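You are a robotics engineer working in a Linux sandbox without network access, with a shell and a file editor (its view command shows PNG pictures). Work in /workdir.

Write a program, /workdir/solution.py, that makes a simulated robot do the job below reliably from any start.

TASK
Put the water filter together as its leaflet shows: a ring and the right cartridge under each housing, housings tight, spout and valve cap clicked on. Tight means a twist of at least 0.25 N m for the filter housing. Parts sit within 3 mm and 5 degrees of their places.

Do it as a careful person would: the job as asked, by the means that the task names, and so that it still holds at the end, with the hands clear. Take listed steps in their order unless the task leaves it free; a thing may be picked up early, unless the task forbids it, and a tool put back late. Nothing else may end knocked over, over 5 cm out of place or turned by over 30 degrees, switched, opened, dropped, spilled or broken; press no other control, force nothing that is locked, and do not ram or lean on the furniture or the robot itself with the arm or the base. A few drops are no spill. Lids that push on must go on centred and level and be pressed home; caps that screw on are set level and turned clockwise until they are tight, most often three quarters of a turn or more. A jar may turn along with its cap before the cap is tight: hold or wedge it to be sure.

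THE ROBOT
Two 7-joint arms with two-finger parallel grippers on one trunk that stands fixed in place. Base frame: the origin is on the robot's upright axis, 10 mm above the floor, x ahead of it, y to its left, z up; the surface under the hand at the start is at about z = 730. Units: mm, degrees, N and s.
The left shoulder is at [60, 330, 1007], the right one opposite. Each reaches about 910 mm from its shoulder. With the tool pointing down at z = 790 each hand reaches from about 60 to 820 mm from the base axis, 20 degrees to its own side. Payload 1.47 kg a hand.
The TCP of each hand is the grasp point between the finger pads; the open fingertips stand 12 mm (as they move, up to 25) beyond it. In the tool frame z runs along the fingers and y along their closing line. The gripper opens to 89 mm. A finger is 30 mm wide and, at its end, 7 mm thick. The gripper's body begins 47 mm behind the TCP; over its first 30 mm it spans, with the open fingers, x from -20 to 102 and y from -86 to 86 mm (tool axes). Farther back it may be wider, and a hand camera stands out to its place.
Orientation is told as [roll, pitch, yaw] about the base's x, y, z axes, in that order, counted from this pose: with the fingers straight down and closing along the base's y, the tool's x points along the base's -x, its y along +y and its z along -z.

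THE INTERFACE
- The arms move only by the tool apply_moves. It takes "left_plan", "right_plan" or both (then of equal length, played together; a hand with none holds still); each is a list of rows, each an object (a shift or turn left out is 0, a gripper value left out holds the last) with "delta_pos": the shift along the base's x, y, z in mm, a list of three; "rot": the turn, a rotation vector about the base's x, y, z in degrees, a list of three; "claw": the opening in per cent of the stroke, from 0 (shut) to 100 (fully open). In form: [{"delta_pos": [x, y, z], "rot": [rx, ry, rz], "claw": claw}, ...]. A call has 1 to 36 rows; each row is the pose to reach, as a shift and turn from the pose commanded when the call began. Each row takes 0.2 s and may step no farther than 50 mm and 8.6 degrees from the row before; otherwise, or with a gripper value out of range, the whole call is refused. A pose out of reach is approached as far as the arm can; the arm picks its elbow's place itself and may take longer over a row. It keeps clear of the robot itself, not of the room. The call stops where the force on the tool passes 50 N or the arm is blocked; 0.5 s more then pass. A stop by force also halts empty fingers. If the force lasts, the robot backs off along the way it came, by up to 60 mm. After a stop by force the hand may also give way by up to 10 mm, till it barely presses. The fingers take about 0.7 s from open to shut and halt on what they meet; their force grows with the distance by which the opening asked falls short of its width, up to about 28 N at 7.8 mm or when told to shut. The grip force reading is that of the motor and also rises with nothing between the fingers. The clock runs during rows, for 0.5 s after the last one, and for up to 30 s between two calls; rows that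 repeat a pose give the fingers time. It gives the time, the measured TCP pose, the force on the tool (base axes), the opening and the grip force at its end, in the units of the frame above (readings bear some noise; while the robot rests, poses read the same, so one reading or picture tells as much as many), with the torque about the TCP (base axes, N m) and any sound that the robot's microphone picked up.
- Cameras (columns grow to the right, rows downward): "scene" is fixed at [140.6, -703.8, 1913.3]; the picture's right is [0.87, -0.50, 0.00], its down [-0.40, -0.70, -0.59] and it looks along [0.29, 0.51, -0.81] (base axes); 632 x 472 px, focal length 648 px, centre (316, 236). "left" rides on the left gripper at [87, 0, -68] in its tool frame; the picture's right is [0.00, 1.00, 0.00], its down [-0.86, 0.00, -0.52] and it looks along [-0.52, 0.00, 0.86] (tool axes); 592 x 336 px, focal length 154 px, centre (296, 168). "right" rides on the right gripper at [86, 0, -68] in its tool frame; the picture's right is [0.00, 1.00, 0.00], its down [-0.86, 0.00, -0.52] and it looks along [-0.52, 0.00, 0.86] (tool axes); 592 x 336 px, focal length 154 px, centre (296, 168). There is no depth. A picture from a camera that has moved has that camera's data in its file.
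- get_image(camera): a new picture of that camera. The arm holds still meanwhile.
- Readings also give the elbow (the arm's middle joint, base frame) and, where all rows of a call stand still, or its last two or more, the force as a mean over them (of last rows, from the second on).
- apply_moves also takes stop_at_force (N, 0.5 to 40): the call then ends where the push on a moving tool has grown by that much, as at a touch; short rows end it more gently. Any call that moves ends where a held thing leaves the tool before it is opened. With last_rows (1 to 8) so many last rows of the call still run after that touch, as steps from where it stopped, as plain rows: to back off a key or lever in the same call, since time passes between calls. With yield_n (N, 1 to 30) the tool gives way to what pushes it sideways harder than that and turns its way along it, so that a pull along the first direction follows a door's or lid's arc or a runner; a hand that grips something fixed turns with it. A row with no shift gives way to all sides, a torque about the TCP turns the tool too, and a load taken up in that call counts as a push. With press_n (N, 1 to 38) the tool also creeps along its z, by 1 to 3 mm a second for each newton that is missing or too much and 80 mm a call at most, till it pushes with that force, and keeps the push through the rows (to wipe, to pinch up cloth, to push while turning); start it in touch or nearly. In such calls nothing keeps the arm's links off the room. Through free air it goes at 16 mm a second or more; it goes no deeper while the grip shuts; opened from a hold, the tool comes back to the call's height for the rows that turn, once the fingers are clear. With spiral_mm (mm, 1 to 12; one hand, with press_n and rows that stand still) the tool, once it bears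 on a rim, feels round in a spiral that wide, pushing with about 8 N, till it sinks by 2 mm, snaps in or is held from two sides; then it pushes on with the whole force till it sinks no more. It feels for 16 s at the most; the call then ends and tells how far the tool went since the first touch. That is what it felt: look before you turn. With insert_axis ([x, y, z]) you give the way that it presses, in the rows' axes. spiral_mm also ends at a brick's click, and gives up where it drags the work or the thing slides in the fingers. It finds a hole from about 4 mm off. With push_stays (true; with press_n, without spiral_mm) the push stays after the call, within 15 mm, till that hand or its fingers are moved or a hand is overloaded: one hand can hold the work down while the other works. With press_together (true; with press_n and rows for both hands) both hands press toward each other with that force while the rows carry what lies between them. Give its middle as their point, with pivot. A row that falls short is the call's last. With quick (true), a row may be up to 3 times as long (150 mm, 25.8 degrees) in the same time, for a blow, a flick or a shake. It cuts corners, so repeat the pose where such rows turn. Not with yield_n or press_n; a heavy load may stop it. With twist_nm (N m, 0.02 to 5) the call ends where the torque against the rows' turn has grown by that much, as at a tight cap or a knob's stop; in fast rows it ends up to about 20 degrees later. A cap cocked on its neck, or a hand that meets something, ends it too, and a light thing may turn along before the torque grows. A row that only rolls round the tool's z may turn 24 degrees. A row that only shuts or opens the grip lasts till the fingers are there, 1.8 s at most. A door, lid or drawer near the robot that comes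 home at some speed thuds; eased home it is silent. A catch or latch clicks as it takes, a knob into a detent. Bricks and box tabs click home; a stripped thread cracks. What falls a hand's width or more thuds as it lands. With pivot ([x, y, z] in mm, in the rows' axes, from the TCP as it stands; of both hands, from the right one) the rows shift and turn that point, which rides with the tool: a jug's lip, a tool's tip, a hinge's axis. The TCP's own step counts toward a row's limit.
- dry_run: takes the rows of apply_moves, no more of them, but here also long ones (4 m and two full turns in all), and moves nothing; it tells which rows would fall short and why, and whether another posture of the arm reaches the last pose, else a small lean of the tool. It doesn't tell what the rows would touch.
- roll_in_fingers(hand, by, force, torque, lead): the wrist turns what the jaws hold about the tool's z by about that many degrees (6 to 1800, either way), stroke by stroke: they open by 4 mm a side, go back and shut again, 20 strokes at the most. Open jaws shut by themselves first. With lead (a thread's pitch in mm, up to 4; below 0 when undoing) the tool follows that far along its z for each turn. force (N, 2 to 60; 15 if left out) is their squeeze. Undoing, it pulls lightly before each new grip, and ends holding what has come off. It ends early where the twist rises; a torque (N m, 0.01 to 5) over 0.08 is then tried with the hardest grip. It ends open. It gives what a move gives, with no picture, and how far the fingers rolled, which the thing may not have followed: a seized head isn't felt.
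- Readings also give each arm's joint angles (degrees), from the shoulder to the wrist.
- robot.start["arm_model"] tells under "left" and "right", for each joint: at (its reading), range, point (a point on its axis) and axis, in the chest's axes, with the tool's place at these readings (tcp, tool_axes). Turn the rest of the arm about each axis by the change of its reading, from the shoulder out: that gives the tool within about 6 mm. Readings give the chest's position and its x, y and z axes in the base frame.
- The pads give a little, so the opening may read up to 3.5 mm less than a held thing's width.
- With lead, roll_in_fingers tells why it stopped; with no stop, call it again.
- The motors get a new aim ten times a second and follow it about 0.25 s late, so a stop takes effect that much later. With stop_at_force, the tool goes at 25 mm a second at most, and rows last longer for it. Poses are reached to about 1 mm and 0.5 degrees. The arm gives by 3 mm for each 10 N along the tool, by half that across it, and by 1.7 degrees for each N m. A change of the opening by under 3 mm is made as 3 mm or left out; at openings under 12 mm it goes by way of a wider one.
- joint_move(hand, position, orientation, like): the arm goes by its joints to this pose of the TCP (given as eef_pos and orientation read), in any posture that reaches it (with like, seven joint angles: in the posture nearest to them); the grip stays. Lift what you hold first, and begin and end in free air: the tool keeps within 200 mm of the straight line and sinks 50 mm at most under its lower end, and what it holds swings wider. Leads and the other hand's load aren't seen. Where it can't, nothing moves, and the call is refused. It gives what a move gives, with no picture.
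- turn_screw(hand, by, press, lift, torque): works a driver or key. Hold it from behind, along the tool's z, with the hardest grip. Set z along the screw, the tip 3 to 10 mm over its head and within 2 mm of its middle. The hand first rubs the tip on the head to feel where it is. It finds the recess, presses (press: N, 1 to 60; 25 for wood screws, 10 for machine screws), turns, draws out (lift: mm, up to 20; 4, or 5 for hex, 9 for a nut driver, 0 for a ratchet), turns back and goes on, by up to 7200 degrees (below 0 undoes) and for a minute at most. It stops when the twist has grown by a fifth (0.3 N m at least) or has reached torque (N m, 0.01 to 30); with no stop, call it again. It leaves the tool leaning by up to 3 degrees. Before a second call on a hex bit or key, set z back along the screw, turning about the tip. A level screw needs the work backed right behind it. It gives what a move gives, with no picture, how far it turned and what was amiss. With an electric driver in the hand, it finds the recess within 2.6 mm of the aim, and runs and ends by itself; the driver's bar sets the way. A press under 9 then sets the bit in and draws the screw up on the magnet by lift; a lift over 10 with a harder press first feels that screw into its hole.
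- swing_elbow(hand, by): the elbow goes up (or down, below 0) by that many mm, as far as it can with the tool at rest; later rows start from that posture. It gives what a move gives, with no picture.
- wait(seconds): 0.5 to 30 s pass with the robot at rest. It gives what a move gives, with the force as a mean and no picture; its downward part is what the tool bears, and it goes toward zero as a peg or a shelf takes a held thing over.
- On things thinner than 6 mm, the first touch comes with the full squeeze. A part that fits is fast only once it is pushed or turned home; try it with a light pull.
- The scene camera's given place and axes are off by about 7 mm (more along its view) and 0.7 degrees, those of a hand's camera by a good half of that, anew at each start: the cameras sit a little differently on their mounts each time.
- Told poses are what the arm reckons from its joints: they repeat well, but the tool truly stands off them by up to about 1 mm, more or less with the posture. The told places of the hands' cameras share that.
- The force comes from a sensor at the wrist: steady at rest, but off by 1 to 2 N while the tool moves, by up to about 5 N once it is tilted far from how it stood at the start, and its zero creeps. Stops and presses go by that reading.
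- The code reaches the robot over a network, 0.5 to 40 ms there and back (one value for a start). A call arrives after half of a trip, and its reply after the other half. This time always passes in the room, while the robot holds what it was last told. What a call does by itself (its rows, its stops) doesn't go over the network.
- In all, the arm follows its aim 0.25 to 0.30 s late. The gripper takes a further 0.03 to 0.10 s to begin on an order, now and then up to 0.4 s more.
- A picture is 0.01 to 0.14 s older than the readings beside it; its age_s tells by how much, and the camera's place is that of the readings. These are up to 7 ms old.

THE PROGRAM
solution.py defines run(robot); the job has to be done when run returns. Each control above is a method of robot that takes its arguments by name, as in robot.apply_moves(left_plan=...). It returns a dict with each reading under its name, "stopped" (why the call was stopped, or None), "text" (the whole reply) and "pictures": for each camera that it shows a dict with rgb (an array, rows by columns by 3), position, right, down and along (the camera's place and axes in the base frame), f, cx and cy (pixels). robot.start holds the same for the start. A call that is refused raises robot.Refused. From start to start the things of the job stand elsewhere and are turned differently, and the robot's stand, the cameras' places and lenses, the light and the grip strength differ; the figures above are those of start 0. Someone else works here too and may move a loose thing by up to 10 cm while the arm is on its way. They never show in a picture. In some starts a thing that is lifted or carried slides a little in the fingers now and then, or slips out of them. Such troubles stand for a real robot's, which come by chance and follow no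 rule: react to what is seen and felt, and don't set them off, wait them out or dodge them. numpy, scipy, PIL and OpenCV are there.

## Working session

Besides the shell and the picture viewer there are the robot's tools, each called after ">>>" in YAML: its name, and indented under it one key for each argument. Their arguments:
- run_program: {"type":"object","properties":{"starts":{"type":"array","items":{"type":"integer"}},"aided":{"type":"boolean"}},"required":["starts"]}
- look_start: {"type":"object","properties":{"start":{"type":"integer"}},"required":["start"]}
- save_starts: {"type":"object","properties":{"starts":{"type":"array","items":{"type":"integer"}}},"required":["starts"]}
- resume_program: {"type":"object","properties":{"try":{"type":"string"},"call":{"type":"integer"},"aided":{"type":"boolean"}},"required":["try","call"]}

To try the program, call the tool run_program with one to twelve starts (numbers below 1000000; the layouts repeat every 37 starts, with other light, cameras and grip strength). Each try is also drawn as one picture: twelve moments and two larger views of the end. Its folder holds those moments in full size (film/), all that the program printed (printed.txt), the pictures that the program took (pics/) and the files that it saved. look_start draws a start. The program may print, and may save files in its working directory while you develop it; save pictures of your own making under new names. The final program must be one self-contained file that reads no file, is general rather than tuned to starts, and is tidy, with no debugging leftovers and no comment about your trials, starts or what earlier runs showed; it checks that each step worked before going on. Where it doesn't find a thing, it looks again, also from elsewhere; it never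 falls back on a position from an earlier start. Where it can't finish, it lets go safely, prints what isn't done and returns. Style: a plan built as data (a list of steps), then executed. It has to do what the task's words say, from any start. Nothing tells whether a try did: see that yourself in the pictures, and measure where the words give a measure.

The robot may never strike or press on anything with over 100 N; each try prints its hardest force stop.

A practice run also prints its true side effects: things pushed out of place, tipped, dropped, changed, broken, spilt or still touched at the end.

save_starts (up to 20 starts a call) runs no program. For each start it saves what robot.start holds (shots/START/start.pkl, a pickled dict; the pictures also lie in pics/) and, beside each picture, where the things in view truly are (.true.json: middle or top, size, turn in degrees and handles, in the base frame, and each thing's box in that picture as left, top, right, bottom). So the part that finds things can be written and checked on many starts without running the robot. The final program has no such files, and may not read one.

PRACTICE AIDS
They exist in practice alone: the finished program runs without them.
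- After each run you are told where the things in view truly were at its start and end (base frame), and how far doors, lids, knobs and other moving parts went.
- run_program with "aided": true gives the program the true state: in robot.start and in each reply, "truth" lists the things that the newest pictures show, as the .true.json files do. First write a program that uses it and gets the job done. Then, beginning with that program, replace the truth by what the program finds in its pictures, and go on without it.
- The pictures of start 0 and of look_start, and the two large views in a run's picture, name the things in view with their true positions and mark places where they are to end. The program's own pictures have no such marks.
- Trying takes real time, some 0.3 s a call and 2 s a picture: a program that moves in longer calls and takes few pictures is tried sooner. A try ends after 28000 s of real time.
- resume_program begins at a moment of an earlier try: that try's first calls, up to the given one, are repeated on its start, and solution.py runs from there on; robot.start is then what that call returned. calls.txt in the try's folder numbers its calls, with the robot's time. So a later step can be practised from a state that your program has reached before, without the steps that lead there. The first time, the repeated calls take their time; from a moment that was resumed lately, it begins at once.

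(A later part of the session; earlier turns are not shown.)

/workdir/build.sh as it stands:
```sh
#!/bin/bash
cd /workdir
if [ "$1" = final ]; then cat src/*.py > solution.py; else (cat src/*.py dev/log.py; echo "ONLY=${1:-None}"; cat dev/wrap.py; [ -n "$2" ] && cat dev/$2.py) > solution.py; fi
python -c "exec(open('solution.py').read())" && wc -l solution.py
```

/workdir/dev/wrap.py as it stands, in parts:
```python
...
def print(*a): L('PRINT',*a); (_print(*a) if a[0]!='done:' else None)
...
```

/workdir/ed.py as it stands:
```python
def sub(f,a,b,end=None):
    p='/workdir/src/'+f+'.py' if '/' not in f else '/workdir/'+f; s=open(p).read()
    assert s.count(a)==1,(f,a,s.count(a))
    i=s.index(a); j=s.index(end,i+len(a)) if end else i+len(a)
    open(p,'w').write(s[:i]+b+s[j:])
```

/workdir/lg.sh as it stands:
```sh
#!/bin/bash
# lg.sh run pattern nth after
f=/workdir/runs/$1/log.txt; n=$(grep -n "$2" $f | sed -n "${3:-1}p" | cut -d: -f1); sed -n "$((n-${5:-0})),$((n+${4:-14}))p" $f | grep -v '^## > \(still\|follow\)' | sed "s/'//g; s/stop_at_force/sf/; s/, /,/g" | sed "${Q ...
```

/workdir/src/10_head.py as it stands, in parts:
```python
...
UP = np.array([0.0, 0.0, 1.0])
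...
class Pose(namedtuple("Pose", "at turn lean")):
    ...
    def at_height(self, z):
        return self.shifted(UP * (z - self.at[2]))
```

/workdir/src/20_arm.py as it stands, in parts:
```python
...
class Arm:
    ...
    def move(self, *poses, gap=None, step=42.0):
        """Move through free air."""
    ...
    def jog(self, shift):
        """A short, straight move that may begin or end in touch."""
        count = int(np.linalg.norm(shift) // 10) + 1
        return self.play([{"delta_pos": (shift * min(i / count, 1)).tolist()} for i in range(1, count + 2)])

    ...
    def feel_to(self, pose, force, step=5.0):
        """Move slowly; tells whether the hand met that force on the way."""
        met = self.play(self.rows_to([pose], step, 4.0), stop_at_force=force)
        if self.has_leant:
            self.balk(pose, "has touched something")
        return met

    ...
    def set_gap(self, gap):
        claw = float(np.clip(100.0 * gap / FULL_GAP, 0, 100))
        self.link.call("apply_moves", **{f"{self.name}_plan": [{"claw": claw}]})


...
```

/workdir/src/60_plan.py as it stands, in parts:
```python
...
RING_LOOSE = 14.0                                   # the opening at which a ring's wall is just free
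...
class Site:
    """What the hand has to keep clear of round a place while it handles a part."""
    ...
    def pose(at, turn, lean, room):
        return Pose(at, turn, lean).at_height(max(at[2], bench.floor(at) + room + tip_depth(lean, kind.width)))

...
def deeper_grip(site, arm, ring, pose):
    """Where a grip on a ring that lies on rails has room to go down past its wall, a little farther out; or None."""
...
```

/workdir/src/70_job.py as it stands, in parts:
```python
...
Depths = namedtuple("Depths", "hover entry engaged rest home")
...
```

>>> run_program:
  starts: [104,110,89,112,116,121,124,132,134,137,141,143]
  aided: true

```text
start 104: the program ran to its end; ended at 309 s after 164 calls; force stops 0; side effects: none; picture: runs/035_start104/film.png
truly, at the start (base frame, mm): filter base middle [530.0, -57.0, 776.0], turned -33.0 degrees; cotton cartridge middle [572.0, 244.0, 802.0], turned -90.0 degrees; carbon cartridge middle [643.0, 251.0, 802.0], turned 140.0 degrees; ceramic cartridge middle [477.0, 224.0, 802.0], turned 146.0 degrees; sealing ring middle [513.0, -300.0, 766.0], turned -93.0 degrees; sealing ring middle [603.0, -304.0, 766.0], turned -93.0 degrees; sealing ring middle [692.0, -309.0, 766.0], turned -93.0 degrees; filter housing middle [457.0, 327.0, 783.0], turned 106.0 degrees; filter housing middle [571.0, 329.0, 804.0], turned -90.0 degrees; filter housing middle [661.0, 330.0, 804.0], turned -90.0 degrees; swan-neck spout middle [651.0, -392.0, 833.0], turned 177.0 degrees; valve cap middle [421.0, -393.0, 757.0], turned -44.0 degrees; cartridge board middle [571.0, 289.0, 752.0], turned -90.0 degrees; seal board middle [600.0, -344.0, 762.0], turned -93.0 degrees
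truly, at the end (base frame, mm): filter base middle [530.0, -57.0, 776.0], turned -33.0 degrees; cotton cartridge middle [572.0, 244.0, 802.0], turned -90.0 degrees; carbon cartridge middle [643.0, 251.0, 802.0], turned 140.0 degrees; ceramic cartridge middle [477.0, 224.0, 802.0], turned 146.0 degrees; sealing ring middle [502.0, -39.0, 782.0], turned -50.0 degrees; sealing ring middle [573.0, -86.0, 782.0], turned -79.0 degrees; sealing ring middle [431.0, 7.0, 782.0], turned -53.0 degrees; filter housing middle [457.0, 327.0, 783.0], turned 106.0 degrees; filter housing middle [571.0, 329.0, 804.0], turned -90.0 degrees; filter housing middle [661.0, 330.0, 804.0], turned -90.0 degrees; swan-neck spout middle [647.0, -392.0, 833.0], turned 178.0 degrees; valve cap middle [421.0, -393.0, 757.0], turned -44.0 degrees; seal board middle [596.0, -344.0, 762.0], turned -93.0 degrees; cartridge board middle [571.0, 289.0, 752.0], turned -90.0 degrees; peg middle [666.0, 594.0, 789.0], turned -88.0 degrees; thumb nut middle [677.0, 540.0, 763.0], turned -88.0 degrees
ring on collar 1: the sealing ring is stuck
ring on collar 1: the sealing ring is stuck

start 110: the program ran to its end; ended at 185 s after 104 calls; force stops 0; side effects: none; picture: runs/035_start110/film.png
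truly, at the start (base frame, mm): filter base middle [521.0, -33.0, 774.0], turned 26.0 degrees; cotton cartridge middle [541.0, 198.0, 800.0], turned 85.0 degrees; carbon cartridge middle [657.0, 181.0, 800.0], turned -97.0 degrees; ceramic cartridge middle [461.0, 216.0, 800.0], turned -126.0 degrees; sealing ring middle [437.0, -303.0, 764.0], turned -102.0 degrees; sealing ring middle [525.0, -322.0, 764.0], turned -102.0 degrees; sealing ring middle [613.0, -340.0, 764.0], turned -102.0 degrees; filter housing middle [489.0, 287.0, 802.0], turned -97.0 degrees; filter housing middle [578.0, 277.0, 802.0], turned -97.0 degrees; filter housing middle [667.0, 266.0, 802.0], turned -97.0 degrees; swan-neck spout middle [559.0, -415.0, 832.0], turned 168.0 degrees; valve cap middle [328.0, -387.0, 756.0], turned 38.0 degrees; cartridge board middle [573.0, 237.0, 750.0], turned -97.0 degrees; seal board middle [517.0, -361.0, 760.0], turned -102.0 degrees
truly, at the end (base frame, mm): filter base middle [521.0, -33.0, 774.0], turned 26.0 degrees; cotton cartridge middle [541.0, 198.0, 800.0], turned 85.0 degrees; carbon cartridge middle [657.0, 181.0, 800.0], turned -97.0 degrees; ceramic cartridge middle [461.0, 216.0, 800.0], turned -126.0 degrees; sealing ring middle [568.0, -11.0, 780.0], turned -39.0 degrees; sealing ring middle [414.0, -83.0, 780.0], turned -86.0 degrees; sealing ring middle [491.0, -47.0, 780.0], turned -53.0 degrees; filter housing middle [489.0, 287.0, 802.0], turned -97.0 degrees; filter housing middle [578.0, 277.0, 802.0], turned -97.0 degrees; filter housing middle [667.0, 266.0, 802.0], turned -97.0 degrees; swan-neck spout middle [559.0, -415.0, 832.0], turned 168.0 degrees; valve cap middle [328.0, -387.0, 756.0], turned 38.0 degrees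; seal board middle [517.0, -361.0, 760.0], turned -102.0 degrees; cartridge board middle [573.0, 237.0, 750.0], turned -97.0 degrees; peg middle [715.0, 532.0, 787.0], turned -97.0 degrees; thumb nut middle [718.0, 477.0, 762.0], turned -97.0 degrees

start 89: the program ran to its end; ended at 250 s after 132 calls; force stops 0; side effects: none; picture: runs/035_start89/film.png
truly, at the start (base frame, mm): filter base middle [527.0, 8.0, 763.0], turned -46.0 degrees; cotton cartridge middle [551.0, 251.0, 789.0], turned 61.0 degrees; carbon cartridge middle [616.0, 202.0, 789.0], turned 154.0 degrees; ceramic cartridge middle [421.0, 241.0, 789.0], turned 39.0 degrees; sealing ring middle [456.0, -304.0, 753.0], turned -101.0 degrees; sealing ring middle [545.0, -321.0, 753.0], turned -101.0 degrees; sealing ring middle [633.0, -338.0, 753.0], turned -101.0 degrees; filter housing middle [465.0, 328.0, 791.0], turned -99.0 degrees; filter housing middle [554.0, 315.0, 791.0], turned -99.0 degrees; filter housing middle [643.0, 302.0, 791.0], turned -99.0 degrees; swan-neck spout middle [580.0, -415.0, 821.0], turned 169.0 degrees; valve cap middle [421.0, -413.0, 753.0], turned 107.0 degrees; cartridge board middle [548.0, 275.0, 739.0], turned -99.0 degrees; seal board middle [537.0, -360.0, 749.0], turned -101.0 degrees
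truly, at the end (base frame, mm): filter base middle [527.0, 8.0, 763.0], turned -46.0 degrees; cotton cartridge middle [551.0, 251.0, 789.0], turned 61.0 degrees; carbon cartridge middle [616.0, 202.0, 789.0], turned 154.0 degrees; ceramic cartridge middle [421.0, 241.0, 789.0], turned 39.0 degrees; sealing ring middle [445.0, 95.0, 769.0], turned -37.0 degrees; sealing ring middle [563.0, -28.0, 769.0], turned -67.0 degrees; sealing ring middle [504.0, 33.0, 769.0], turned -68.0 degrees; filter housing middle [465.0, 328.0, 791.0], turned -99.0 degrees; filter housing middle [554.0, 315.0, 791.0], turned -99.0 degrees; filter housing middle [643.0, 302.0, 791.0], turned -99.0 degrees; swan-neck spout middle [582.0, -406.0, 821.0], turned 171.0 degrees; valve cap middle [423.0, -411.0, 753.0], turned 109.0 degrees; seal board middle [537.0, -353.0, 749.0], turned -99.0 degrees; cartridge board middle [548.0, 275.0, 739.0], turned -99.0 degrees; peg middle [684.0, 565.0, 776.0], turned -96.0 degrees; thumb nut middle [689.0, 510.0, 751.0], turned -96.0 degrees
ring on collar 1: the sealing ring is stuck

start 112: the program ran to its end; ended at 198 s after 118 calls; force stops 0; side effects: none; picture: runs/035_start112/film.png
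truly, at the start (base frame, mm): filter base middle [564.0, 41.0, 773.0], turned -97.0 degrees; cotton cartridge middle [546.0, 292.0, 799.0], turned -86.0 degrees; carbon cartridge middle [636.0, 298.0, 799.0], turned -86.0 degrees; ceramic cartridge middle [361.0, 379.0, 791.0], turned 36.0 degrees; sealing ring middle [499.0, -234.0, 763.0], turned -100.0 degrees; sealing ring middle [588.0, -250.0, 763.0], turned -100.0 degrees; sealing ring middle [676.0, -266.0, 763.0], turned -100.0 degrees; filter housing middle [450.0, 370.0, 801.0], turned -86.0 degrees; filter housing middle [540.0, 376.0, 801.0], turned -86.0 degrees; filter housing middle [630.0, 383.0, 801.0], turned -86.0 degrees; swan-neck spout middle [625.0, -343.0, 831.0], turned 170.0 degrees; valve cap middle [494.0, -296.0, 763.0], turned 73.0 degrees; seal board middle [581.0, -290.0, 759.0], turned -100.0 degrees; cartridge board middle [543.0, 337.0, 749.0], turned -86.0 degrees
truly, at the end (base frame, mm): filter base middle [564.0, 41.0, 773.0], turned -97.0 degrees; cotton cartridge middle [546.0, 292.0, 799.0], turned -86.0 degrees; carbon cartridge middle [636.0, 298.0, 799.0], turned -86.0 degrees; ceramic cartridge middle [361.0, 379.0, 791.0], turned 36.0 degrees; sealing ring middle [577.0, 160.0, 779.0], turned 176.0 degrees; sealing ring middle [568.0, 75.0, 779.0], turned -39.0 degrees; sealing ring middle [558.0, -10.0, 779.0], turned -53.0 degrees; filter housing middle [450.0, 370.0, 801.0], turned -86.0 degrees; filter housing middle [540.0, 376.0, 801.0], turned -86.0 degrees; filter housing middle [630.0, 383.0, 801.0], turned -86.0 degrees; swan-neck spout middle [625.0, -343.0, 831.0], turned 170.0 degrees; valve cap middle [494.0, -296.0, 763.0], turned 73.0 degrees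; cartridge board middle [543.0, 337.0, 749.0], turned -86.0 degrees; seal board middle [581.0, -289.0, 759.0], turned -100.0 degrees

start 116: the program ran to its end; ended at 191 s after 110 calls; force stops 0; side effects: none; picture: runs/035_start116/film.png
truly, at the start (base frame, mm): filter base middle [542.0, -66.0, 770.0], turned 51.0 degrees; cotton cartridge middle [553.0, 209.0, 796.0], turned -86.0 degrees; carbon cartridge middle [618.0, 209.0, 796.0], turned -1.0 degrees; ceramic cartridge middle [439.0, 199.0, 796.0], turned 92.0 degrees; sealing ring middle [498.0, -308.0, 760.0], turned -86.0 degrees; sealing ring middle [588.0, -302.0, 760.0], turned -86.0 degrees; sealing ring middle [678.0, -296.0, 760.0], turned -86.0 degrees; filter housing middle [457.0, 288.0, 798.0], turned -86.0 degrees; filter housing middle [547.0, 294.0, 798.0], turned -86.0 degrees; filter housing middle [637.0, 300.0, 798.0], turned -86.0 degrees; swan-neck spout middle [646.0, -383.0, 828.0], turned -176.0 degrees; valve cap middle [457.0, -396.0, 760.0], turned 138.0 degrees; cartridge board middle [550.0, 254.0, 746.0], turned -86.0 degrees; seal board middle [590.0, -342.0, 756.0], turned -86.0 degrees
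truly, at the end (base frame, mm): filter base middle [542.0, -66.0, 770.0], turned 51.0 degrees; cotton cartridge middle [553.0, 209.0, 796.0], turned -86.0 degrees; carbon cartridge middle [618.0, 209.0, 796.0], turned -1.0 degrees; ceramic cartridge middle [439.0, 199.0, 796.0], turned 92.0 degrees; sealing ring middle [575.0, -27.0, 776.0], turned -71.0 degrees; sealing ring middle [467.0, -159.0, 776.0], turned -53.0 degrees; sealing ring middle [521.0, -93.0, 776.0], turned -58.0 degrees; filter housing middle [457.0, 288.0, 798.0], turned -86.0 degrees; filter housing middle [547.0, 294.0, 798.0], turned -86.0 degrees; filter housing middle [637.0, 300.0, 798.0], turned -86.0 degrees; swan-neck spout middle [646.0, -383.0, 828.0], turned -176.0 degrees; valve cap middle [457.0, -396.0, 760.0], turned 138.0 degrees; seal board middle [591.0, -342.0, 756.0], turned -86.0 degrees; cartridge board middle [550.0, 254.0, 746.0], turned -86.0 degrees; peg middle [637.0, 568.0, 783.0], turned -86.0 degrees; thumb nut middle [651.0, 514.0, 758.0], turned -86.0 degrees

start 121: the program ran to its end; ended at 202 s after 102 calls; force stops 0; side effects: none; picture: runs/035_start121/film.png
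truly, at the start (base frame, mm): filter base middle [623.0, -137.0, 772.0], turned 60.0 degrees; cotton cartridge middle [653.0, 122.0, 798.0], turned -66.0 degrees; carbon cartridge middle [746.0, 106.0, 798.0], turned -116.0 degrees; ceramic cartridge middle [573.0, 112.0, 798.0], turned -33.0 degrees; sealing ring middle [601.0, -441.0, 762.0], turned -82.0 degrees; sealing ring middle [691.0, -429.0, 762.0], turned -82.0 degrees; sealing ring middle [780.0, -417.0, 762.0], turned -82.0 degrees; filter housing middle [545.0, 200.0, 800.0], turned -88.0 degrees; filter housing middle [635.0, 204.0, 800.0], turned -88.0 degrees; filter housing middle [725.0, 208.0, 800.0], turned -88.0 degrees; swan-neck spout middle [754.0, -506.0, 829.0], turned -172.0 degrees; valve cap middle [501.0, -449.0, 753.0], turned 58.0 degrees; cartridge board middle [637.0, 164.0, 748.0], turned -88.0 degrees
truly, at the end (base frame, mm): filter base middle [623.0, -137.0, 772.0], turned 60.0 degrees; cotton cartridge middle [653.0, 122.0, 798.0], turned -66.0 degrees; carbon cartridge middle [746.0, 106.0, 798.0], turned -116.0 degrees; ceramic cartridge middle [573.0, 112.0, 798.0], turned -33.0 degrees; sealing ring middle [606.0, -166.0, 778.0], turned -70.0 degrees; sealing ring middle [564.0, -241.0, 778.0], turned -67.0 degrees; sealing ring middle [648.0, -93.0, 778.0], turned 67.0 degrees; filter housing middle [545.0, 200.0, 800.0], turned -88.0 degrees; filter housing middle [635.0, 204.0, 800.0], turned -88.0 degrees; filter housing middle [725.0, 208.0, 800.0], turned -88.0 degrees; swan-neck spout middle [753.0, -503.0, 829.0], turned -174.0 degrees; valve cap middle [501.0, -449.0, 753.0], turned 58.0 degrees; seal board middle [696.0, -464.0, 758.0], turned -84.0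 degrees

start 124: the program ran to its end; ended at 188 s after 104 calls; force stops 0; side effects: none; picture: runs/035_start124/film.png
truly, at the start (base frame, mm): filter base middle [558.0, -12.0, 764.0], turned -152.0 degrees; cotton cartridge middle [490.0, 293.0, 790.0], turned -77.0 degrees; carbon cartridge middle [590.0, 291.0, 790.0], turned -67.0 degrees; ceramic cartridge middle [385.0, 274.0, 790.0], turned 54.0 degrees; sealing ring middle [557.0, -232.0, 754.0], turned -84.0 degrees; sealing ring middle [646.0, -222.0, 754.0], turned -84.0 degrees; sealing ring middle [736.0, -212.0, 754.0], turned -84.0 degrees; filter housing middle [340.0, 341.0, 770.0], turned -143.0 degrees; filter housing middle [472.0, 376.0, 792.0], turned -77.0 degrees; filter housing middle [559.0, 396.0, 792.0], turned -77.0 degrees; swan-neck spout middle [708.0, -301.0, 821.0], turned -174.0 degrees; valve cap middle [540.0, -344.0, 753.0], turned 58.0 degrees; cartridge board middle [480.0, 337.0, 740.0], turned -77.0 degrees
truly, at the end (base frame, mm): filter base middle [558.0, -12.0, 764.0], turned -152.0 degrees; cotton cartridge middle [490.0, 293.0, 790.0], turned -77.0 degrees; carbon cartridge middle [590.0, 291.0, 790.0], turned -67.0 degrees; ceramic cartridge middle [385.0, 274.0, 790.0], turned 54.0 degrees; sealing ring middle [663.0, 44.0, 770.0], turned -141.0 degrees; sealing ring middle [513.0, -36.0, 770.0], turned -49.0 degrees; sealing ring middle [587.0, 4.0, 770.0], turned -50.0 degrees; filter housing middle [340.0, 341.0, 770.0], turned -143.0 degrees; filter housing middle [472.0, 376.0, 792.0], turned -77.0 degrees; filter housing middle [559.0, 396.0, 792.0], turned -77.0 degrees; swan-neck spout middle [708.0, -301.0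, 821.0], turned -174.0 degrees; valve cap middle [540.0, -344.0, 753.0], turned 59.0 degrees; cartridge board middle [480.0, 337.0, 740.0], turned -77.0 degrees; peg middle [512.0, 662.0, 777.0], turned -76.0 degrees; thumb nut middle [534.0, 611.0, 751.0], turned -76.0 degrees; peg middle [573.0, 676.0, 777.0], turned -76.0 degrees

start 132: the program ran to its end; ended at 300 s after 180 calls; force stops 0; side effects: none; picture: runs/035_start132/film.png
truly, at the start (base frame, mm): filter base middle [481.0, -139.0, 760.0], turned 51.0 degrees; cotton cartridge middle [553.0, 98.0, 786.0], turned -101.0 degrees; carbon cartridge middle [641.0, 81.0, 786.0], turned -101.0 degrees; ceramic cartridge middle [460.0, 92.0, 786.0], turned -33.0 degrees; sealing ring middle [370.0, -381.0, 750.0], turned -101.0 degrees; sealing ring middle [458.0, -398.0, 750.0], turned -101.0 degrees; sealing ring middle [547.0, -415.0, 750.0], turned -101.0 degrees; filter housing middle [480.0, 199.0, 788.0], turned -101.0 degrees; filter housing middle [569.0, 182.0, 788.0], turned -101.0 degrees; filter housing middle [657.0, 165.0, 788.0], turned -101.0 degrees; swan-neck spout middle [494.0, -491.0, 818.0], turned 169.0 degrees; valve cap middle [311.0, -446.0, 750.0], turned 114.0 degrees; seal board middle [451.0, -437.0, 746.0], turned -101.0 degrees; cartridge board middle [561.0, 142.0, 736.0], turned -101.0 degrees; filter leaflet middle [824.0, -224.0, 865.0], turned -98.0 degrees
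truly, at the end (base frame, mm): filter base middle [481.0, -139.0, 760.0], turned 51.0 degrees; cotton cartridge middle [553.0, 98.0, 786.0], turned -101.0 degrees; carbon cartridge middle [641.0, 81.0, 786.0], turned -101.0 degrees; ceramic cartridge middle [460.0, 92.0, 786.0], turned -33.0 degrees; sealing ring middle [513.0, -99.0, 766.0], turned -69.0 degrees; sealing ring middle [460.0, -165.0, 766.0], turned -43.0 degrees; sealing ring middle [406.0, -231.0, 766.0], turned -95.0 degrees; filter housing middle [480.0, 199.0, 788.0], turned -101.0 degrees; filter housing middle [569.0, 182.0, 788.0], turned -101.0 degrees; filter housing middle [657.0, 165.0, 788.0], turned -101.0 degrees; swan-neck spout middle [494.0, -491.0, 818.0], turned 169.0 degrees; valve cap middle [310.0, -446.0, 750.0], turned 114.0 degrees; seal board middle [451.0, -437.0, 746.0], turned -101.0 degrees; peg middle [723.0, 427.0, 773.0], turned -101.0 degrees
ring on collar 3: the sealing ring does not go onto its seat

start 134: the program ran to its end; ended at 234 s after 148 calls; force stops 0; side effects: none; picture: runs/035_start134/film.png
truly, at the start (base frame, mm): filter base middle [542.0, -206.0, 769.0], turned -161.0 degrees; cotton cartridge middle [627.0, 29.0, 795.0], turned -103.0 degrees; carbon cartridge middle [714.0, 8.0, 795.0], turned -103.0 degrees; ceramic cartridge middle [462.0, 144.0, 787.0], turned -46.0 degrees; sealing ring middle [404.0, -442.0, 759.0], turned -109.0 degrees; sealing ring middle [489.0, -472.0, 759.0], turned -109.0 degrees; sealing ring middle [574.0, -501.0, 759.0], turned -109.0 degrees; filter housing middle [558.0, 132.0, 797.0], turned -103.0 degrees; filter housing middle [646.0, 112.0, 797.0], turned -103.0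 degrees; filter housing middle [734.0, 91.0, 797.0], turned -103.0 degrees; swan-neck spout middle [511.0, -569.0, 827.0], turned 161.0 degrees; valve cap middle [371.0, -495.0, 759.0], turned -87.0 degrees; seal board middle [476.0, -509.0, 755.0], turned -109.0 degrees
truly, at the end (base frame, mm): filter base middle [542.0, -206.0, 769.0], turned -161.0 degrees; cotton cartridge middle [627.0, 29.0, 795.0], turned -103.0 degrees; carbon cartridge middle [714.0, 8.0, 795.0], turned -103.0 degrees; ceramic cartridge middle [462.0, 144.0, 787.0], turned -46.0 degrees; sealing ring middle [494.0, -223.0, 775.0], turned -95.0 degrees; sealing ring middle [656.0, -169.0, 775.0], turned -50.0 degrees; sealing ring middle [575.0, -195.0, 775.0], turned -66.0 degrees; filter housing middle [558.0, 132.0, 797.0], turned -103.0 degrees; filter housing middle [646.0, 112.0, 797.0], turned -103.0 degrees; filter housing middle [734.0, 91.0, 797.0], turned -103.0 degrees; swan-neck spout middle [511.0, -569.0, 827.0], turned 161.0 degrees; valve cap middle [371.0, -496.0, 759.0], turned -86.0 degrees; seal board middle [476.0, -509.0, 755.0], turned -109.0 degrees

start 137: the program ran to its end; ended at 250 s after 133 calls; force stops 0; side effects: none; picture: runs/035_start137/film.png
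truly, at the start (base frame, mm): filter base middle [466.0, 139.0, 759.0], turned -29.0 degrees; cotton cartridge middle [447.0, 352.0, 785.0], turned -83.0 degrees; carbon cartridge middle [536.0, 364.0, 785.0], turned -83.0 degrees; ceramic cartridge middle [343.0, 334.0, 785.0], turned 42.0 degrees; sealing ring middle [413.0, -161.0, 749.0], turned -83.0 degrees; sealing ring middle [502.0, -150.0, 749.0], turned -83.0 degrees; sealing ring middle [592.0, -139.0, 749.0], turned -83.0 degrees; filter housing middle [347.0, 426.0, 787.0], turned -83.0 degrees; filter housing middle [436.0, 437.0, 787.0], turned -83.0 degrees; filter housing middle [526.0, 448.0, 787.0], turned -83.0 degrees; swan-neck spout middle [565.0, -228.0, 817.0], turned -173.0 degrees; valve cap middle [429.0, -308.0, 741.0], turned -81.0 degrees; cartridge board middle [441.0, 397.0, 735.0], turned -83.0 degrees; thumb nut middle [520.0, 664.0, 747.0], turned -83.0 degrees; slotted hanger middle [644.0, 597.0, 755.0], turned 7.0 degrees; peg middle [503.0, 716.0, 772.0], turned -83.0 degrees
truly, at the end (base frame, mm): filter base middle [466.0, 139.0, 759.0], turned -29.0 degrees; cotton cartridge middle [447.0, 352.0, 785.0], turned -83.0 degrees; carbon cartridge middle [536.0, 364.0, 785.0], turned -83.0 degrees; ceramic cartridge middle [343.0, 334.0, 785.0], turned 42.0 degrees; sealing ring middle [361.0, 196.0, 765.0], turned 174.0 degrees; sealing ring middle [437.0, 155.0, 765.0], turned -99.0 degrees; sealing ring middle [511.0, 114.0, 765.0], turned -54.0 degrees; filter housing middle [347.0, 426.0, 787.0], turned -83.0 degrees; filter housing middle [436.0, 437.0, 787.0], turned -83.0 degrees; filter housing middle [526.0, 448.0, 787.0], turned -83.0 degrees; swan-neck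 spout middle [565.0, -225.0, 817.0], turned -171.0 degrees; valve cap middle [429.0, -308.0, 741.0], turned -81.0 degrees; cartridge board middle [441.0, 397.0, 735.0], turned -83.0 degrees; thumb nut middle [520.0, 664.0, 747.0], turned -83.0 degrees; peg middle [503.0, 716.0, 772.0], turned -83.0 degrees; seal board middle [507.0, -187.0, 745.0], turned -82.0 degrees
ring on collar 3: the sealing ring is stuck

start 141: the program ran to its end; ended at 305 s after 163 calls; force stops 0; side effects: none; picture: runs/035_start141/film.png
truly, at the start (base frame, mm): filter base middle [530.0, -58.0, 777.0], turned -33.0 degrees; cotton cartridge middle [572.0, 244.0, 803.0], turned -90.0 degrees; carbon cartridge middle [644.0, 250.0, 803.0], turned 140.0 degrees; ceramic cartridge middle [477.0, 224.0, 803.0], turned 146.0 degrees; sealing ring middle [513.0, -300.0, 767.0], turned -93.0 degrees; sealing ring middle [602.0, -305.0, 767.0], turned -93.0 degrees; sealing ring middle [692.0, -309.0, 767.0], turned -93.0 degrees; filter housing middle [457.0, 327.0, 785.0], turned 106.0 degrees; filter housing middle [571.0, 329.0, 805.0], turned -90.0 degrees; filter housing middle [661.0, 329.0, 805.0], turned -90.0 degrees; swan-neck spout middle [651.0, -392.0, 835.0], turned 177.0 degrees; valve cap middle [420.0, -393.0, 759.0], turned -44.0 degrees; cartridge board middle [571.0, 289.0, 753.0], turned -90.0 degrees
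truly, at the end (base frame, mm): filter base middle [530.0, -58.0, 777.0], turned -33.0 degrees; cotton cartridge middle [572.0, 244.0, 803.0], turned -90.0 degrees; carbon cartridge middle [644.0, 250.0, 803.0], turned 140.0 degrees; ceramic cartridge middle [477.0, 224.0, 803.0], turned 146.0 degrees; sealing ring middle [572.0, -86.0, 783.0], turned -78.0 degrees; sealing ring middle [432.0, 7.0, 783.0], turned -53.0 degrees; sealing ring middle [502.0, -39.0, 783.0], turned -38.0 degrees; filter housing middle [457.0, 327.0, 785.0], turned 106.0 degrees; filter housing middle [571.0, 329.0, 805.0], turned -90.0 degrees; filter housing middle [661.0, 329.0, 805.0], turned -90.0 degrees; swan-neck spout middle [660.0, -380.0, 835.0], turned -177.0 degrees; valve cap middle [420.0, -393.0, 759.0], turned -44.0 degrees; cartridge board middle [571.0, 289.0, 753.0], turned -90.0 degrees; seal board middle [605.0, -337.0, 763.0], turned -88.0 degrees; peg middle [666.0, 594.0, 790.0], turned -88.0 degrees; thumb nut middle [678.0, 540.0, 765.0], turned -88.0 degrees
ring on collar 2: the sealing ring is stuck
ring on collar 2: the sealing ring is stuck

start 143: the program ran to its end; ended at 191 s after 105 calls; force stops 0; side effects: none; picture: runs/035_start143/film.png
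truly, at the start (base frame, mm): filter base middle [571.0, 108.0, 768.0], turned -78.0 degrees; cotton cartridge middle [514.0, 370.0, 794.0], turned 10.0 degrees; carbon cartridge middle [588.0, 383.0, 794.0], turned 95.0 degrees; ceramic cartridge middle [442.0, 348.0, 794.0], turned -80.0 degrees; sealing ring middle [545.0, -159.0, 758.0], turned -82.0 degrees; sealing ring middle [634.0, -147.0, 758.0], turned -82.0 degrees; sealing ring middle [723.0, -135.0, 758.0], turned -82.0 degrees; filter housing middle [403.0, 426.0, 775.0], turned -64.0 degrees; filter housing middle [516.0, 448.0, 796.0], turned -80.0 degrees; filter housing middle [605.0, 464.0, 796.0], turned -80.0 degrees; swan-neck spout middle [697.0, -224.0, 825.0], turned -172.0 degrees; valve cap middle [486.0, -225.0, 749.0], turned -90.0 degrees; cartridge board middle [523.0, 408.0, 744.0], turned -80.0 degrees; seal board middle [639.0, -187.0, 754.0], turned -82.0 degrees; thumb nut middle [591.0, 681.0, 755.0], turned -80.0 degrees
truly, at the end (base frame, mm): filter base middle [571.0, 108.0, 768.0], turned -78.0 degrees; cotton cartridge middle [514.0, 370.0, 794.0], turned 10.0 degrees; carbon cartridge middle [588.0, 383.0, 794.0], turned 95.0 degrees; ceramic cartridge middle [442.0, 348.0, 794.0], turned -80.0 degrees; sealing ring middle [547.0, 224.0, 774.0], turned -26.0 degrees; sealing ring middle [565.0, 141.0, 774.0], turned -40.0 degrees; sealing ring middle [582.0, 58.0, 774.0], turned -66.0 degrees; filter housing middle [403.0, 426.0, 775.0], turned -64.0 degrees; filter housing middle [516.0, 448.0, 796.0], turned -80.0 degrees; swan-neck spout middle [697.0, -224.0, 825.0], turned -172.0 degrees; valve cap middle [486.0, -225.0, 749.0], turned -90.0 degrees; cartridge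 board middle [523.0, 408.0, 744.0], turned -80.0 degrees
```

```bash
cd /workdir && W=135 ./lg.sh 035_start104 'is stuck' 1 0 15; W=135 ./lg.sh 035_start89 'is stuck' 1 0 15;  W=135 ./lg.sh 035_start110 'pick seal' 1 24 0; W=135 ./lg.sh 035_start132 'pick seal' 3 32 0
```

```text
42 t93 joint l 0  -> [370.2,439.9,1037.1] [-0.1,24.8,179.8] F[0.3,0.4,-1.5] Tz-0.02 g88.8/0.1 
43 t98 r 18  -> [602.7,-280.8,812.3] [0.1,0.0,179.8] F[0.2,0.2,-0.2] Tz0.0 g45.1/0.1 
44 pic right #14
## < still_there (True,0.97,ERR [-0.2 -0.5  0.2] tilt 0.0/0)
45 t99 r 2  -> [603.0,-281.1,799.7] [0.1,-0.1,-179.7] F[0.1,0.0,0.1] Tz-0.01 g19.9/0.1 
46 t101 r 9 {sf: 3.0} -> [603.3,-281.4,789.1] [-0.2,0.1,179.8] F[-0.2,-0.2,2.5] Tz0.01 g19.9/0.3 
47 t102 r 2  -> [602.4,-275.1,788.6] [0.2,-0.1,179.9] F[0.4,0.5,2.5] Tz0.0 g14.1/0.0 
48 t103 r 5 {sf: 3.0} -> [602.3,-275.0,788.7] [0.2,-0.2,179.9] F[0.4,0.0,0.7] Tz0.01 g14.5/0.1 ["STOP 3 (right hand): force
49 t104 r 2  -> [602.0,-275.1,788.7] [-0.1,0.1,179.9] F[0.2,0.1,0.5] Tz0.01 g14.5/0.4 
50 t105 r 1  -> [601.9,-275.0,788.7] [-0.1,0.1,180.0] F[0.4,0.3,-0.2] Tz0.0 g9.2/27.7 
51 t107 r 7 {sf: 7.0} -> [602.8,-275.4,817.1] [-0.1,0.1,180.0] F[0.3,0.2,-0.2] Tz0.0 g9.2/27.7 
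52 t109 r 7 {sf: 9.0} -> [601.4,-275.4,788.7] [-0.1,0.1,180.0] F[0.0,0.0,0.2] Tz0.0 g9.2/28.3 
53 t110 r 1  -> [601.3,-275.4,788.7] [-0.1,0.1,179.9] F[0.1,0.2,0.6] Tz0.0 g14.5/0.1 
54 t111 r 4  -> [601.5,-275.0,813.0] [0.3,-0.1,180.0] F[-0.1,-0.1,0.0] Tz0.0 g14.5/0.1 
## PRINT ring on collar 1: the sealing ring is stuck
43 t97 r 18  -> [633.2,-315.5,799.9] [-0.2,0.1,-179.8] F[0.0,0.2,0.1] Tz0.01 g44.8/0.1 
44 pic right #14
## < still_there (True,0.97,ERR [ 0.4 -0.8  1.3] tilt 0.0/0)
45 t98 r 2  -> [632.5,-314.7,787.6] [0.3,0.3,179.7] F[-0.2,0.1,0.1] Tz0.01 g20.0/0.0 
46 t100 r 9 {sf: 3.0} -> [634.1,-315.8,776.6] [-0.1,-0.3,-179.8] F[0.0,0.0,1.3] Tz0.0 g20.0/0.0 
47 t101 r 2  -> [632.4,-305.5,776.6] [0.0,0.3,-180.0] F[-0.4,0.6,2.7] Tz0.0 g14.0/0.3 
48 t102 r 5 {sf: 3.0} -> [632.5,-305.7,776.6] [0.0,0.1,180.0] F[-0.2,-0.1,0.8] Tz0.0 g14.0/0.1 ["STOP 2 (right hand): force
49 t103 r 2  -> [632.7,-306.8,776.5] [0.0,0.2,180.0] F[-0.2,0.2,0.3] Tz0.0 g14.0/0.0 
50 t104 r 1  -> [632.7,-307.0,777.7] [0.0,0.2,-180.0] F[-0.1,0.1,0.1] Tz0.01 g9.2/28.0 
51 t106 r 7 {sf: 7.0} -> [632.9,-306.7,805.3] [0.0,0.2,180.0] F[-0.2,0.1,0.0] Tz0.0 g9.2/28.0 
52 t108 r 7 {sf: 9.0} -> [632.6,-306.8,777.4] [0.0,0.1,180.0] F[-0.2,0.2,0.1] Tz0.01 g9.2/27.8 
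53 t109 r 2  -> [632.8,-306.7,777.2] [0.1,0.2,-180.0] F[-0.6,0.2,2.1] Tz0.0 g9.2/27.7 
54 t110 r 1  -> [632.8,-306.9,776.7] [0.1,0.2,-180.0] F[-0.1,-0.2,1.4] Tz0.01 g14.4/0.1 
55 t111 r 4  -> [632.1,-306.7,800.3] [0.1,0.2,-180.0] F[-0.1,0.2,0.0] Tz0.01 g14.4/0.0 
## PRINT ring on collar 1: the sealing ring is stuck
## > pick sealing ring [ 525.  -321.5  764.3] ease 12.1 right lean 0/0 roll -4/-23 goal [414.5 -83.8 795.7]
41 t89 l 20  -> [369.7,439.8,1036.4] [-0.2,25.1,179.9] F[-0.3,-1.4,0.6] Tz0.09 g88.9/0.1 
42 t90 joint l 0  -> [370.3,440.0,1037.6] [0.0,24.9,180.0] F[-0.5,-1.4,0.6] Tz0.09 g88.9/0.0 
43 t94 r 16  -> [524.8,-298.2,811.0] [-0.1,0.0,179.8] F[-0.2,-0.1,0.0] Tz0.0 g45.1/0.0 
44 pic right #14
## < still_there (True,0.97,ERR [0.5 0.5 0.4] tilt 0.0/0)
45 t96 r 2  -> [525.5,-298.0,797.6] [0.0,0.0,179.8] F[-0.2,0.0,0.0] Tz0.0 g19.1/0.0 
46 t98 r 9 {sf: 3.0} -> [525.2,-298.0,787.4] [0.0,0.0,-179.7] F[-0.1,-0.1,0.6] Tz0.0 g19.1/0.1 ["STOP 9 (right hand): force
47 t99 r 2  -> [525.3,-297.9,787.4] [0.0,0.0,-179.7] F[-0.3,-0.1,0.2] Tz0.0 g19.1/0.2 
48 t100 r 2  -> [525.6,-288.6,787.4] [0.0,0.0,179.9] F[-0.1,-0.1,0.2] Tz0.0 g14.3/0.0 
49 t102 r 6 {sf: 3.0} -> [525.4,-289.6,781.9] [0.0,0.0,179.9] F[-0.1,0.0,0.1] Tz0.0 g14.3/0.1 
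50 t103 r 1  -> [525.4,-289.6,781.9] [0.0,0.0,179.9] F[0.0,-0.2,0.0] Tz0.0 g9.2/27.6 
51 t105 r 7 {sf: 7.0} -> [525.8,-290.1,809.8] [0.0,0.0,179.8] F[-0.2,0.0,-0.2] Tz0.0 g9.2/27.6 
## < pick (([ 0.2,23.4,19.5]),([  0. ,  0. ,-57.3]))
## > insert 
52 t107 r 11  -> [407.7,-60.1,835.0] [0.2,0.0,-164.7] F[-0.2,-0.4,0.1] Tz0.0 g9.2/27.7 
## > sight_load None
53 pic right #15
## < sight_load (([ 0.6,23.1,19.5]),([  0.6,  0.2,-57.3]),,ERR [0.5 0.7 0.6] tilt 0.6/0)
## < follow_base (([522. ,-32.5,773.7]),25.5,share 1.00,[([521.0,-33.0,774.0],26.0)])
54 t109 r 4 {sf: 4.0} -> [407.9,-62.0,823.7] [-0.2,0.3,-164.7] F[-0.2,-0.1,0.0] Tz0.01 g9.2/27.9 
55 t110 r 1 {sf: 4.0} -> [408.1,-62.3,820.9] [-0.1,1.0,-165.2] F[0.1,-0.1,-0.2] Tz0.01 g9.2/27.9 
56 t111 r 9 {sf: 3.0} -> [408.1,-61.7,817.5] [0.1,0.9,-165.2] F[-0.1,0.0,0.8] Tz0.0 g9.2/28.0 ["STOP 5 (right hand): force
## > pick sealing ring [ 368.2 -382.5  748.1] ease 10.8 right lean 0/-0 roll -1/6 goal [ 512.5 -100.4  780.7]
81 t152 r 13  -> [361.9,-405.0,794.4] [-0.1,0.3,164.9] F[0.5,0.7,0.3] Tz0.01 g44.7/0.1 
82 pic right #22
## < still_there (True,0.97,ERR [ 0.3 -0.3 -0.4] tilt 0.0/0)
83 t154 r 2  -> [364.1,-403.6,782.7] [0.1,-0.2,164.9] F[0.3,0.6,0.4] Tz0.0 g19.5/0.1 
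84 t156 r 9 {sf: 3.0} -> [364.6,-404.1,773.3] [0.1,-0.2,164.9] F[-0.1,0.2,1.0] Tz0.01 g19.5/0.0 ["STOP 9 (right hand): force
85 t157 r 2  -> [364.7,-404.1,773.3] [0.1,-0.2,164.9] F[0.3,0.1,0.8] Tz0.0 g19.5/0.0 
86 t158 r 2  -> [361.4,-411.2,773.5] [-0.1,0.3,164.9] F[0.2,0.4,0.5] Tz-0.01 g13.7/0.1 
87 t159 r 6 {sf: 3.0} -> [362.8,-411.1,766.8] [-0.1,0.2,165.4] F[0.1,0.5,0.3] Tz0.0 g13.7/0.0 
88 t160 r 1  -> [362.9,-411.1,766.7] [0.1,-0.3,165.4] F[0.0,0.1,0.2] Tz0.01 g8.8/28.0 
89 t162 r 7 {sf: 7.0} -> [362.9,-411.2,794.5] [0.1,-0.3,165.4] F[0.0,0.3,0.1] Tz0.02 g8.8/28.0 
## < pick (([ -0.3,-23.6, 19.1]),([ -0.3,  0.1,-57.3]))
## > insert 
90 t166 r 13  -> [524.6,-120.3,820.4] [-0.1,-0.1,-150.3] F[0.6,-0.2,0.6] Tz0.01 g8.8/27.7 
## > sight_load None
91 pic right #23
## < sight_load (([  0.8,-23.4, 18.3]),([  0.5, -0.6,-57.3]),,ERR [1.7 0.5 0.2] tilt 0.7/0)
## < follow_base (([ 480.9,-139.2, 758.7]),50.5,share 0.88,[([481.0,-139.0,760.0],51.0)])
92 t167 r 4 {sf: 4.0} -> [524.5,-120.1,807.4] [0.1,0.3,-149.8] F[0.5,0.2,0.3] Tz0.0 g8.8/27.7 
93 t168 r 1 {sf: 4.0} -> [523.5,-121.1,804.2] [-0.1,1.0,-149.8] F[0.7,0.2,0.7] Tz0.02 g8.8/27.8 
94 t169 r 8 {sf: 3.0} -> [523.9,-121.2,803.6] [-0.1,1.0,-149.9] F[0.5,-0.1,0.4] Tz0.02 g8.8/27.7 ["STOP 4 (right hand): force
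95 t170 r 2  -> [523.6,-121.3,808.2] [-0.3,0.6,-150.4] F[0.2,0.1,0.1] Tz0.01 g8.8/28.2 
96 t171 r 4  -> [524.3,-120.5,819.1] [0.3,0.6,-149.8] F[0.4,0.5,0.6] Tz0.02 g8.8/27.7 
## > sight_load None
97 pic right #24
## < sight_load (([  1. ,-23.3, 18.3]),([  0.2, -0.7,-57.3]),,ERR [ 1.7  0.2 -0.3] tilt 1.0/1)
## < follow_base (([ 481.1,-139.2, 758.7]),50.5,share 0.89,[([481.0,-139.0,760.0],51.0)])
98 t173 r 4 {sf: 4.0} -> [524.8,-120.8,807.4] [-0.3,0.4,-149.9] F[0.6,0.3,0.7] Tz0.01 g8.8/28.4 
99 t174 r 1 {sf: 4.0} -> [523.4,-120.0,804.4] [0.1,0.2,-149.8] F[0.4,0.7,0.2] Tz0.03 g8.8/27.9 
100 t175 r 8 {sf: 3.0} -> [523.7,-121.0,803.2] [0.1,0.2,-149.9] F[0.5,0.3,0.0] Tz0.01 g8.8/28.2 ["STOP 4 (right hand): force
```

```bash
cd /workdir && cat > e1.py <<'EOF'
from ed import sub
sub('70_job', '''        if is_ring and (deep := deeper_grip(Site(self.bench, part.middle, part), arm, part, grip)):
            arm.move(deep.at_height(arm.pose.at[2]), gap=RING_LOOSE)
            if arm.feel_to(deep, 3.0, 1.5):
                arm.jog(0.5 * UP)
        arm.set_gap(0)
''', '''        arm.set_gap(0)
        if is_ring and (deep := deeper_grip(Site(self.bench, part.middle, part), arm, part, grip)):
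            arm.jog(2 * UP)
            arm.feel_to(deep.at_height(arm.pose.at[2]), 4.0)
            arm.set_gap(RING_LOOSE)
            if arm.feel_to(deep, 3.0, 1.5):
                arm.jog(0.5 * UP)
            arm.set_gap(0)
''')
sub('70_job', "RING: Depths(70, 50, 54, 50, 32)", "RING: Depths(72, 51, 56.5, 50, 32)")
sub('70_job', "turn, entry - 5), 3.0, 1.5)", "turn, entry - 6), 3.0, 1.5)")
EOF
python e1.py; ./build.sh "[0,1,2]"; cat > t_rg.py <<'EOF'
import re,sys,glob
num=lambda s:[float(x) for x in re.findall(r'-?\d+\.\d*',s)]
for f in sorted(glob.glob(f'runs/{sys.argv[1]}_start*/log.txt')):
    o=[]
    for l in open(f):
        if l.startswith('## > pick sealing'): o.append('|')
        if l.startswith('## > pick') and 'sealing' not in l: break
        if l.startswith('## < sight_load'): g=num(l); o.append('z%.1f(%.0f,%.0f)'%(g[2],g[3],g[4]))
        if '> push_ring' in l: o.append('PUSH')
        if 'PRINT' in l and 'done' not in l: o.append(l.split(':')[-1].strip())
    print(f.split('/')[1],*o)
EOF
python t_rg.py 035; grep -c 'push_ring' dev/wrap.py
```

```text
2210 solution.py
035_start104 | the sealing ring is stuck | the sealing ring is stuck | z19.9(0,-0) | z19.9(-0,0) | z19.1(-0,-0)
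035_start110 | z19.5(1,0) | z18.8(1,0) | z19.6(-0,-0)
035_start112 | z17.8(-0,-0) z17.8(0,-0) | z24.3(-0,-1) | z19.4(-1,-0)
035_start116 | z18.4(0,-1) | z18.0(0,-0) z18.0(0,-0) | z18.6(0,0)
035_start121 | z18.0(0,-0) | z24.3(-0,-1) | z22.1(26,1)
035_start124 | z18.9(0,-0) | z18.9(-0,-0) | z19.1(0,-1)
035_start132 | z23.1(1,-1) | z25.9(-0,-1) | z18.3(0,-1) z18.3(0,-1) the sealing ring does not go onto its seat z18.6(-0,0) | z25.8(-1,-1)
035_start134 | z19.0(-1,-1) | z17.8(-0,-0) z18.0(-0,-0) PUSH | z18.8(0,0)
035_start137 | z22.8(0,0) | z18.7(0,0) | the sealing ring is stuck | z19.1(-1,-1)
035_start141 | z19.2(1,-0) | the sealing ring is stuck | the sealing ring is stuck | z25.9(0,1) | z19.0(0,1)
035_start143 | z23.2(-0,0) | z18.5(0,-0) | z19.2(0,-1)
035_start89 | the sealing ring is stuck | z18.7(0,0) | z24.5(-0,-0) | z18.8(-0,-1)
1
```

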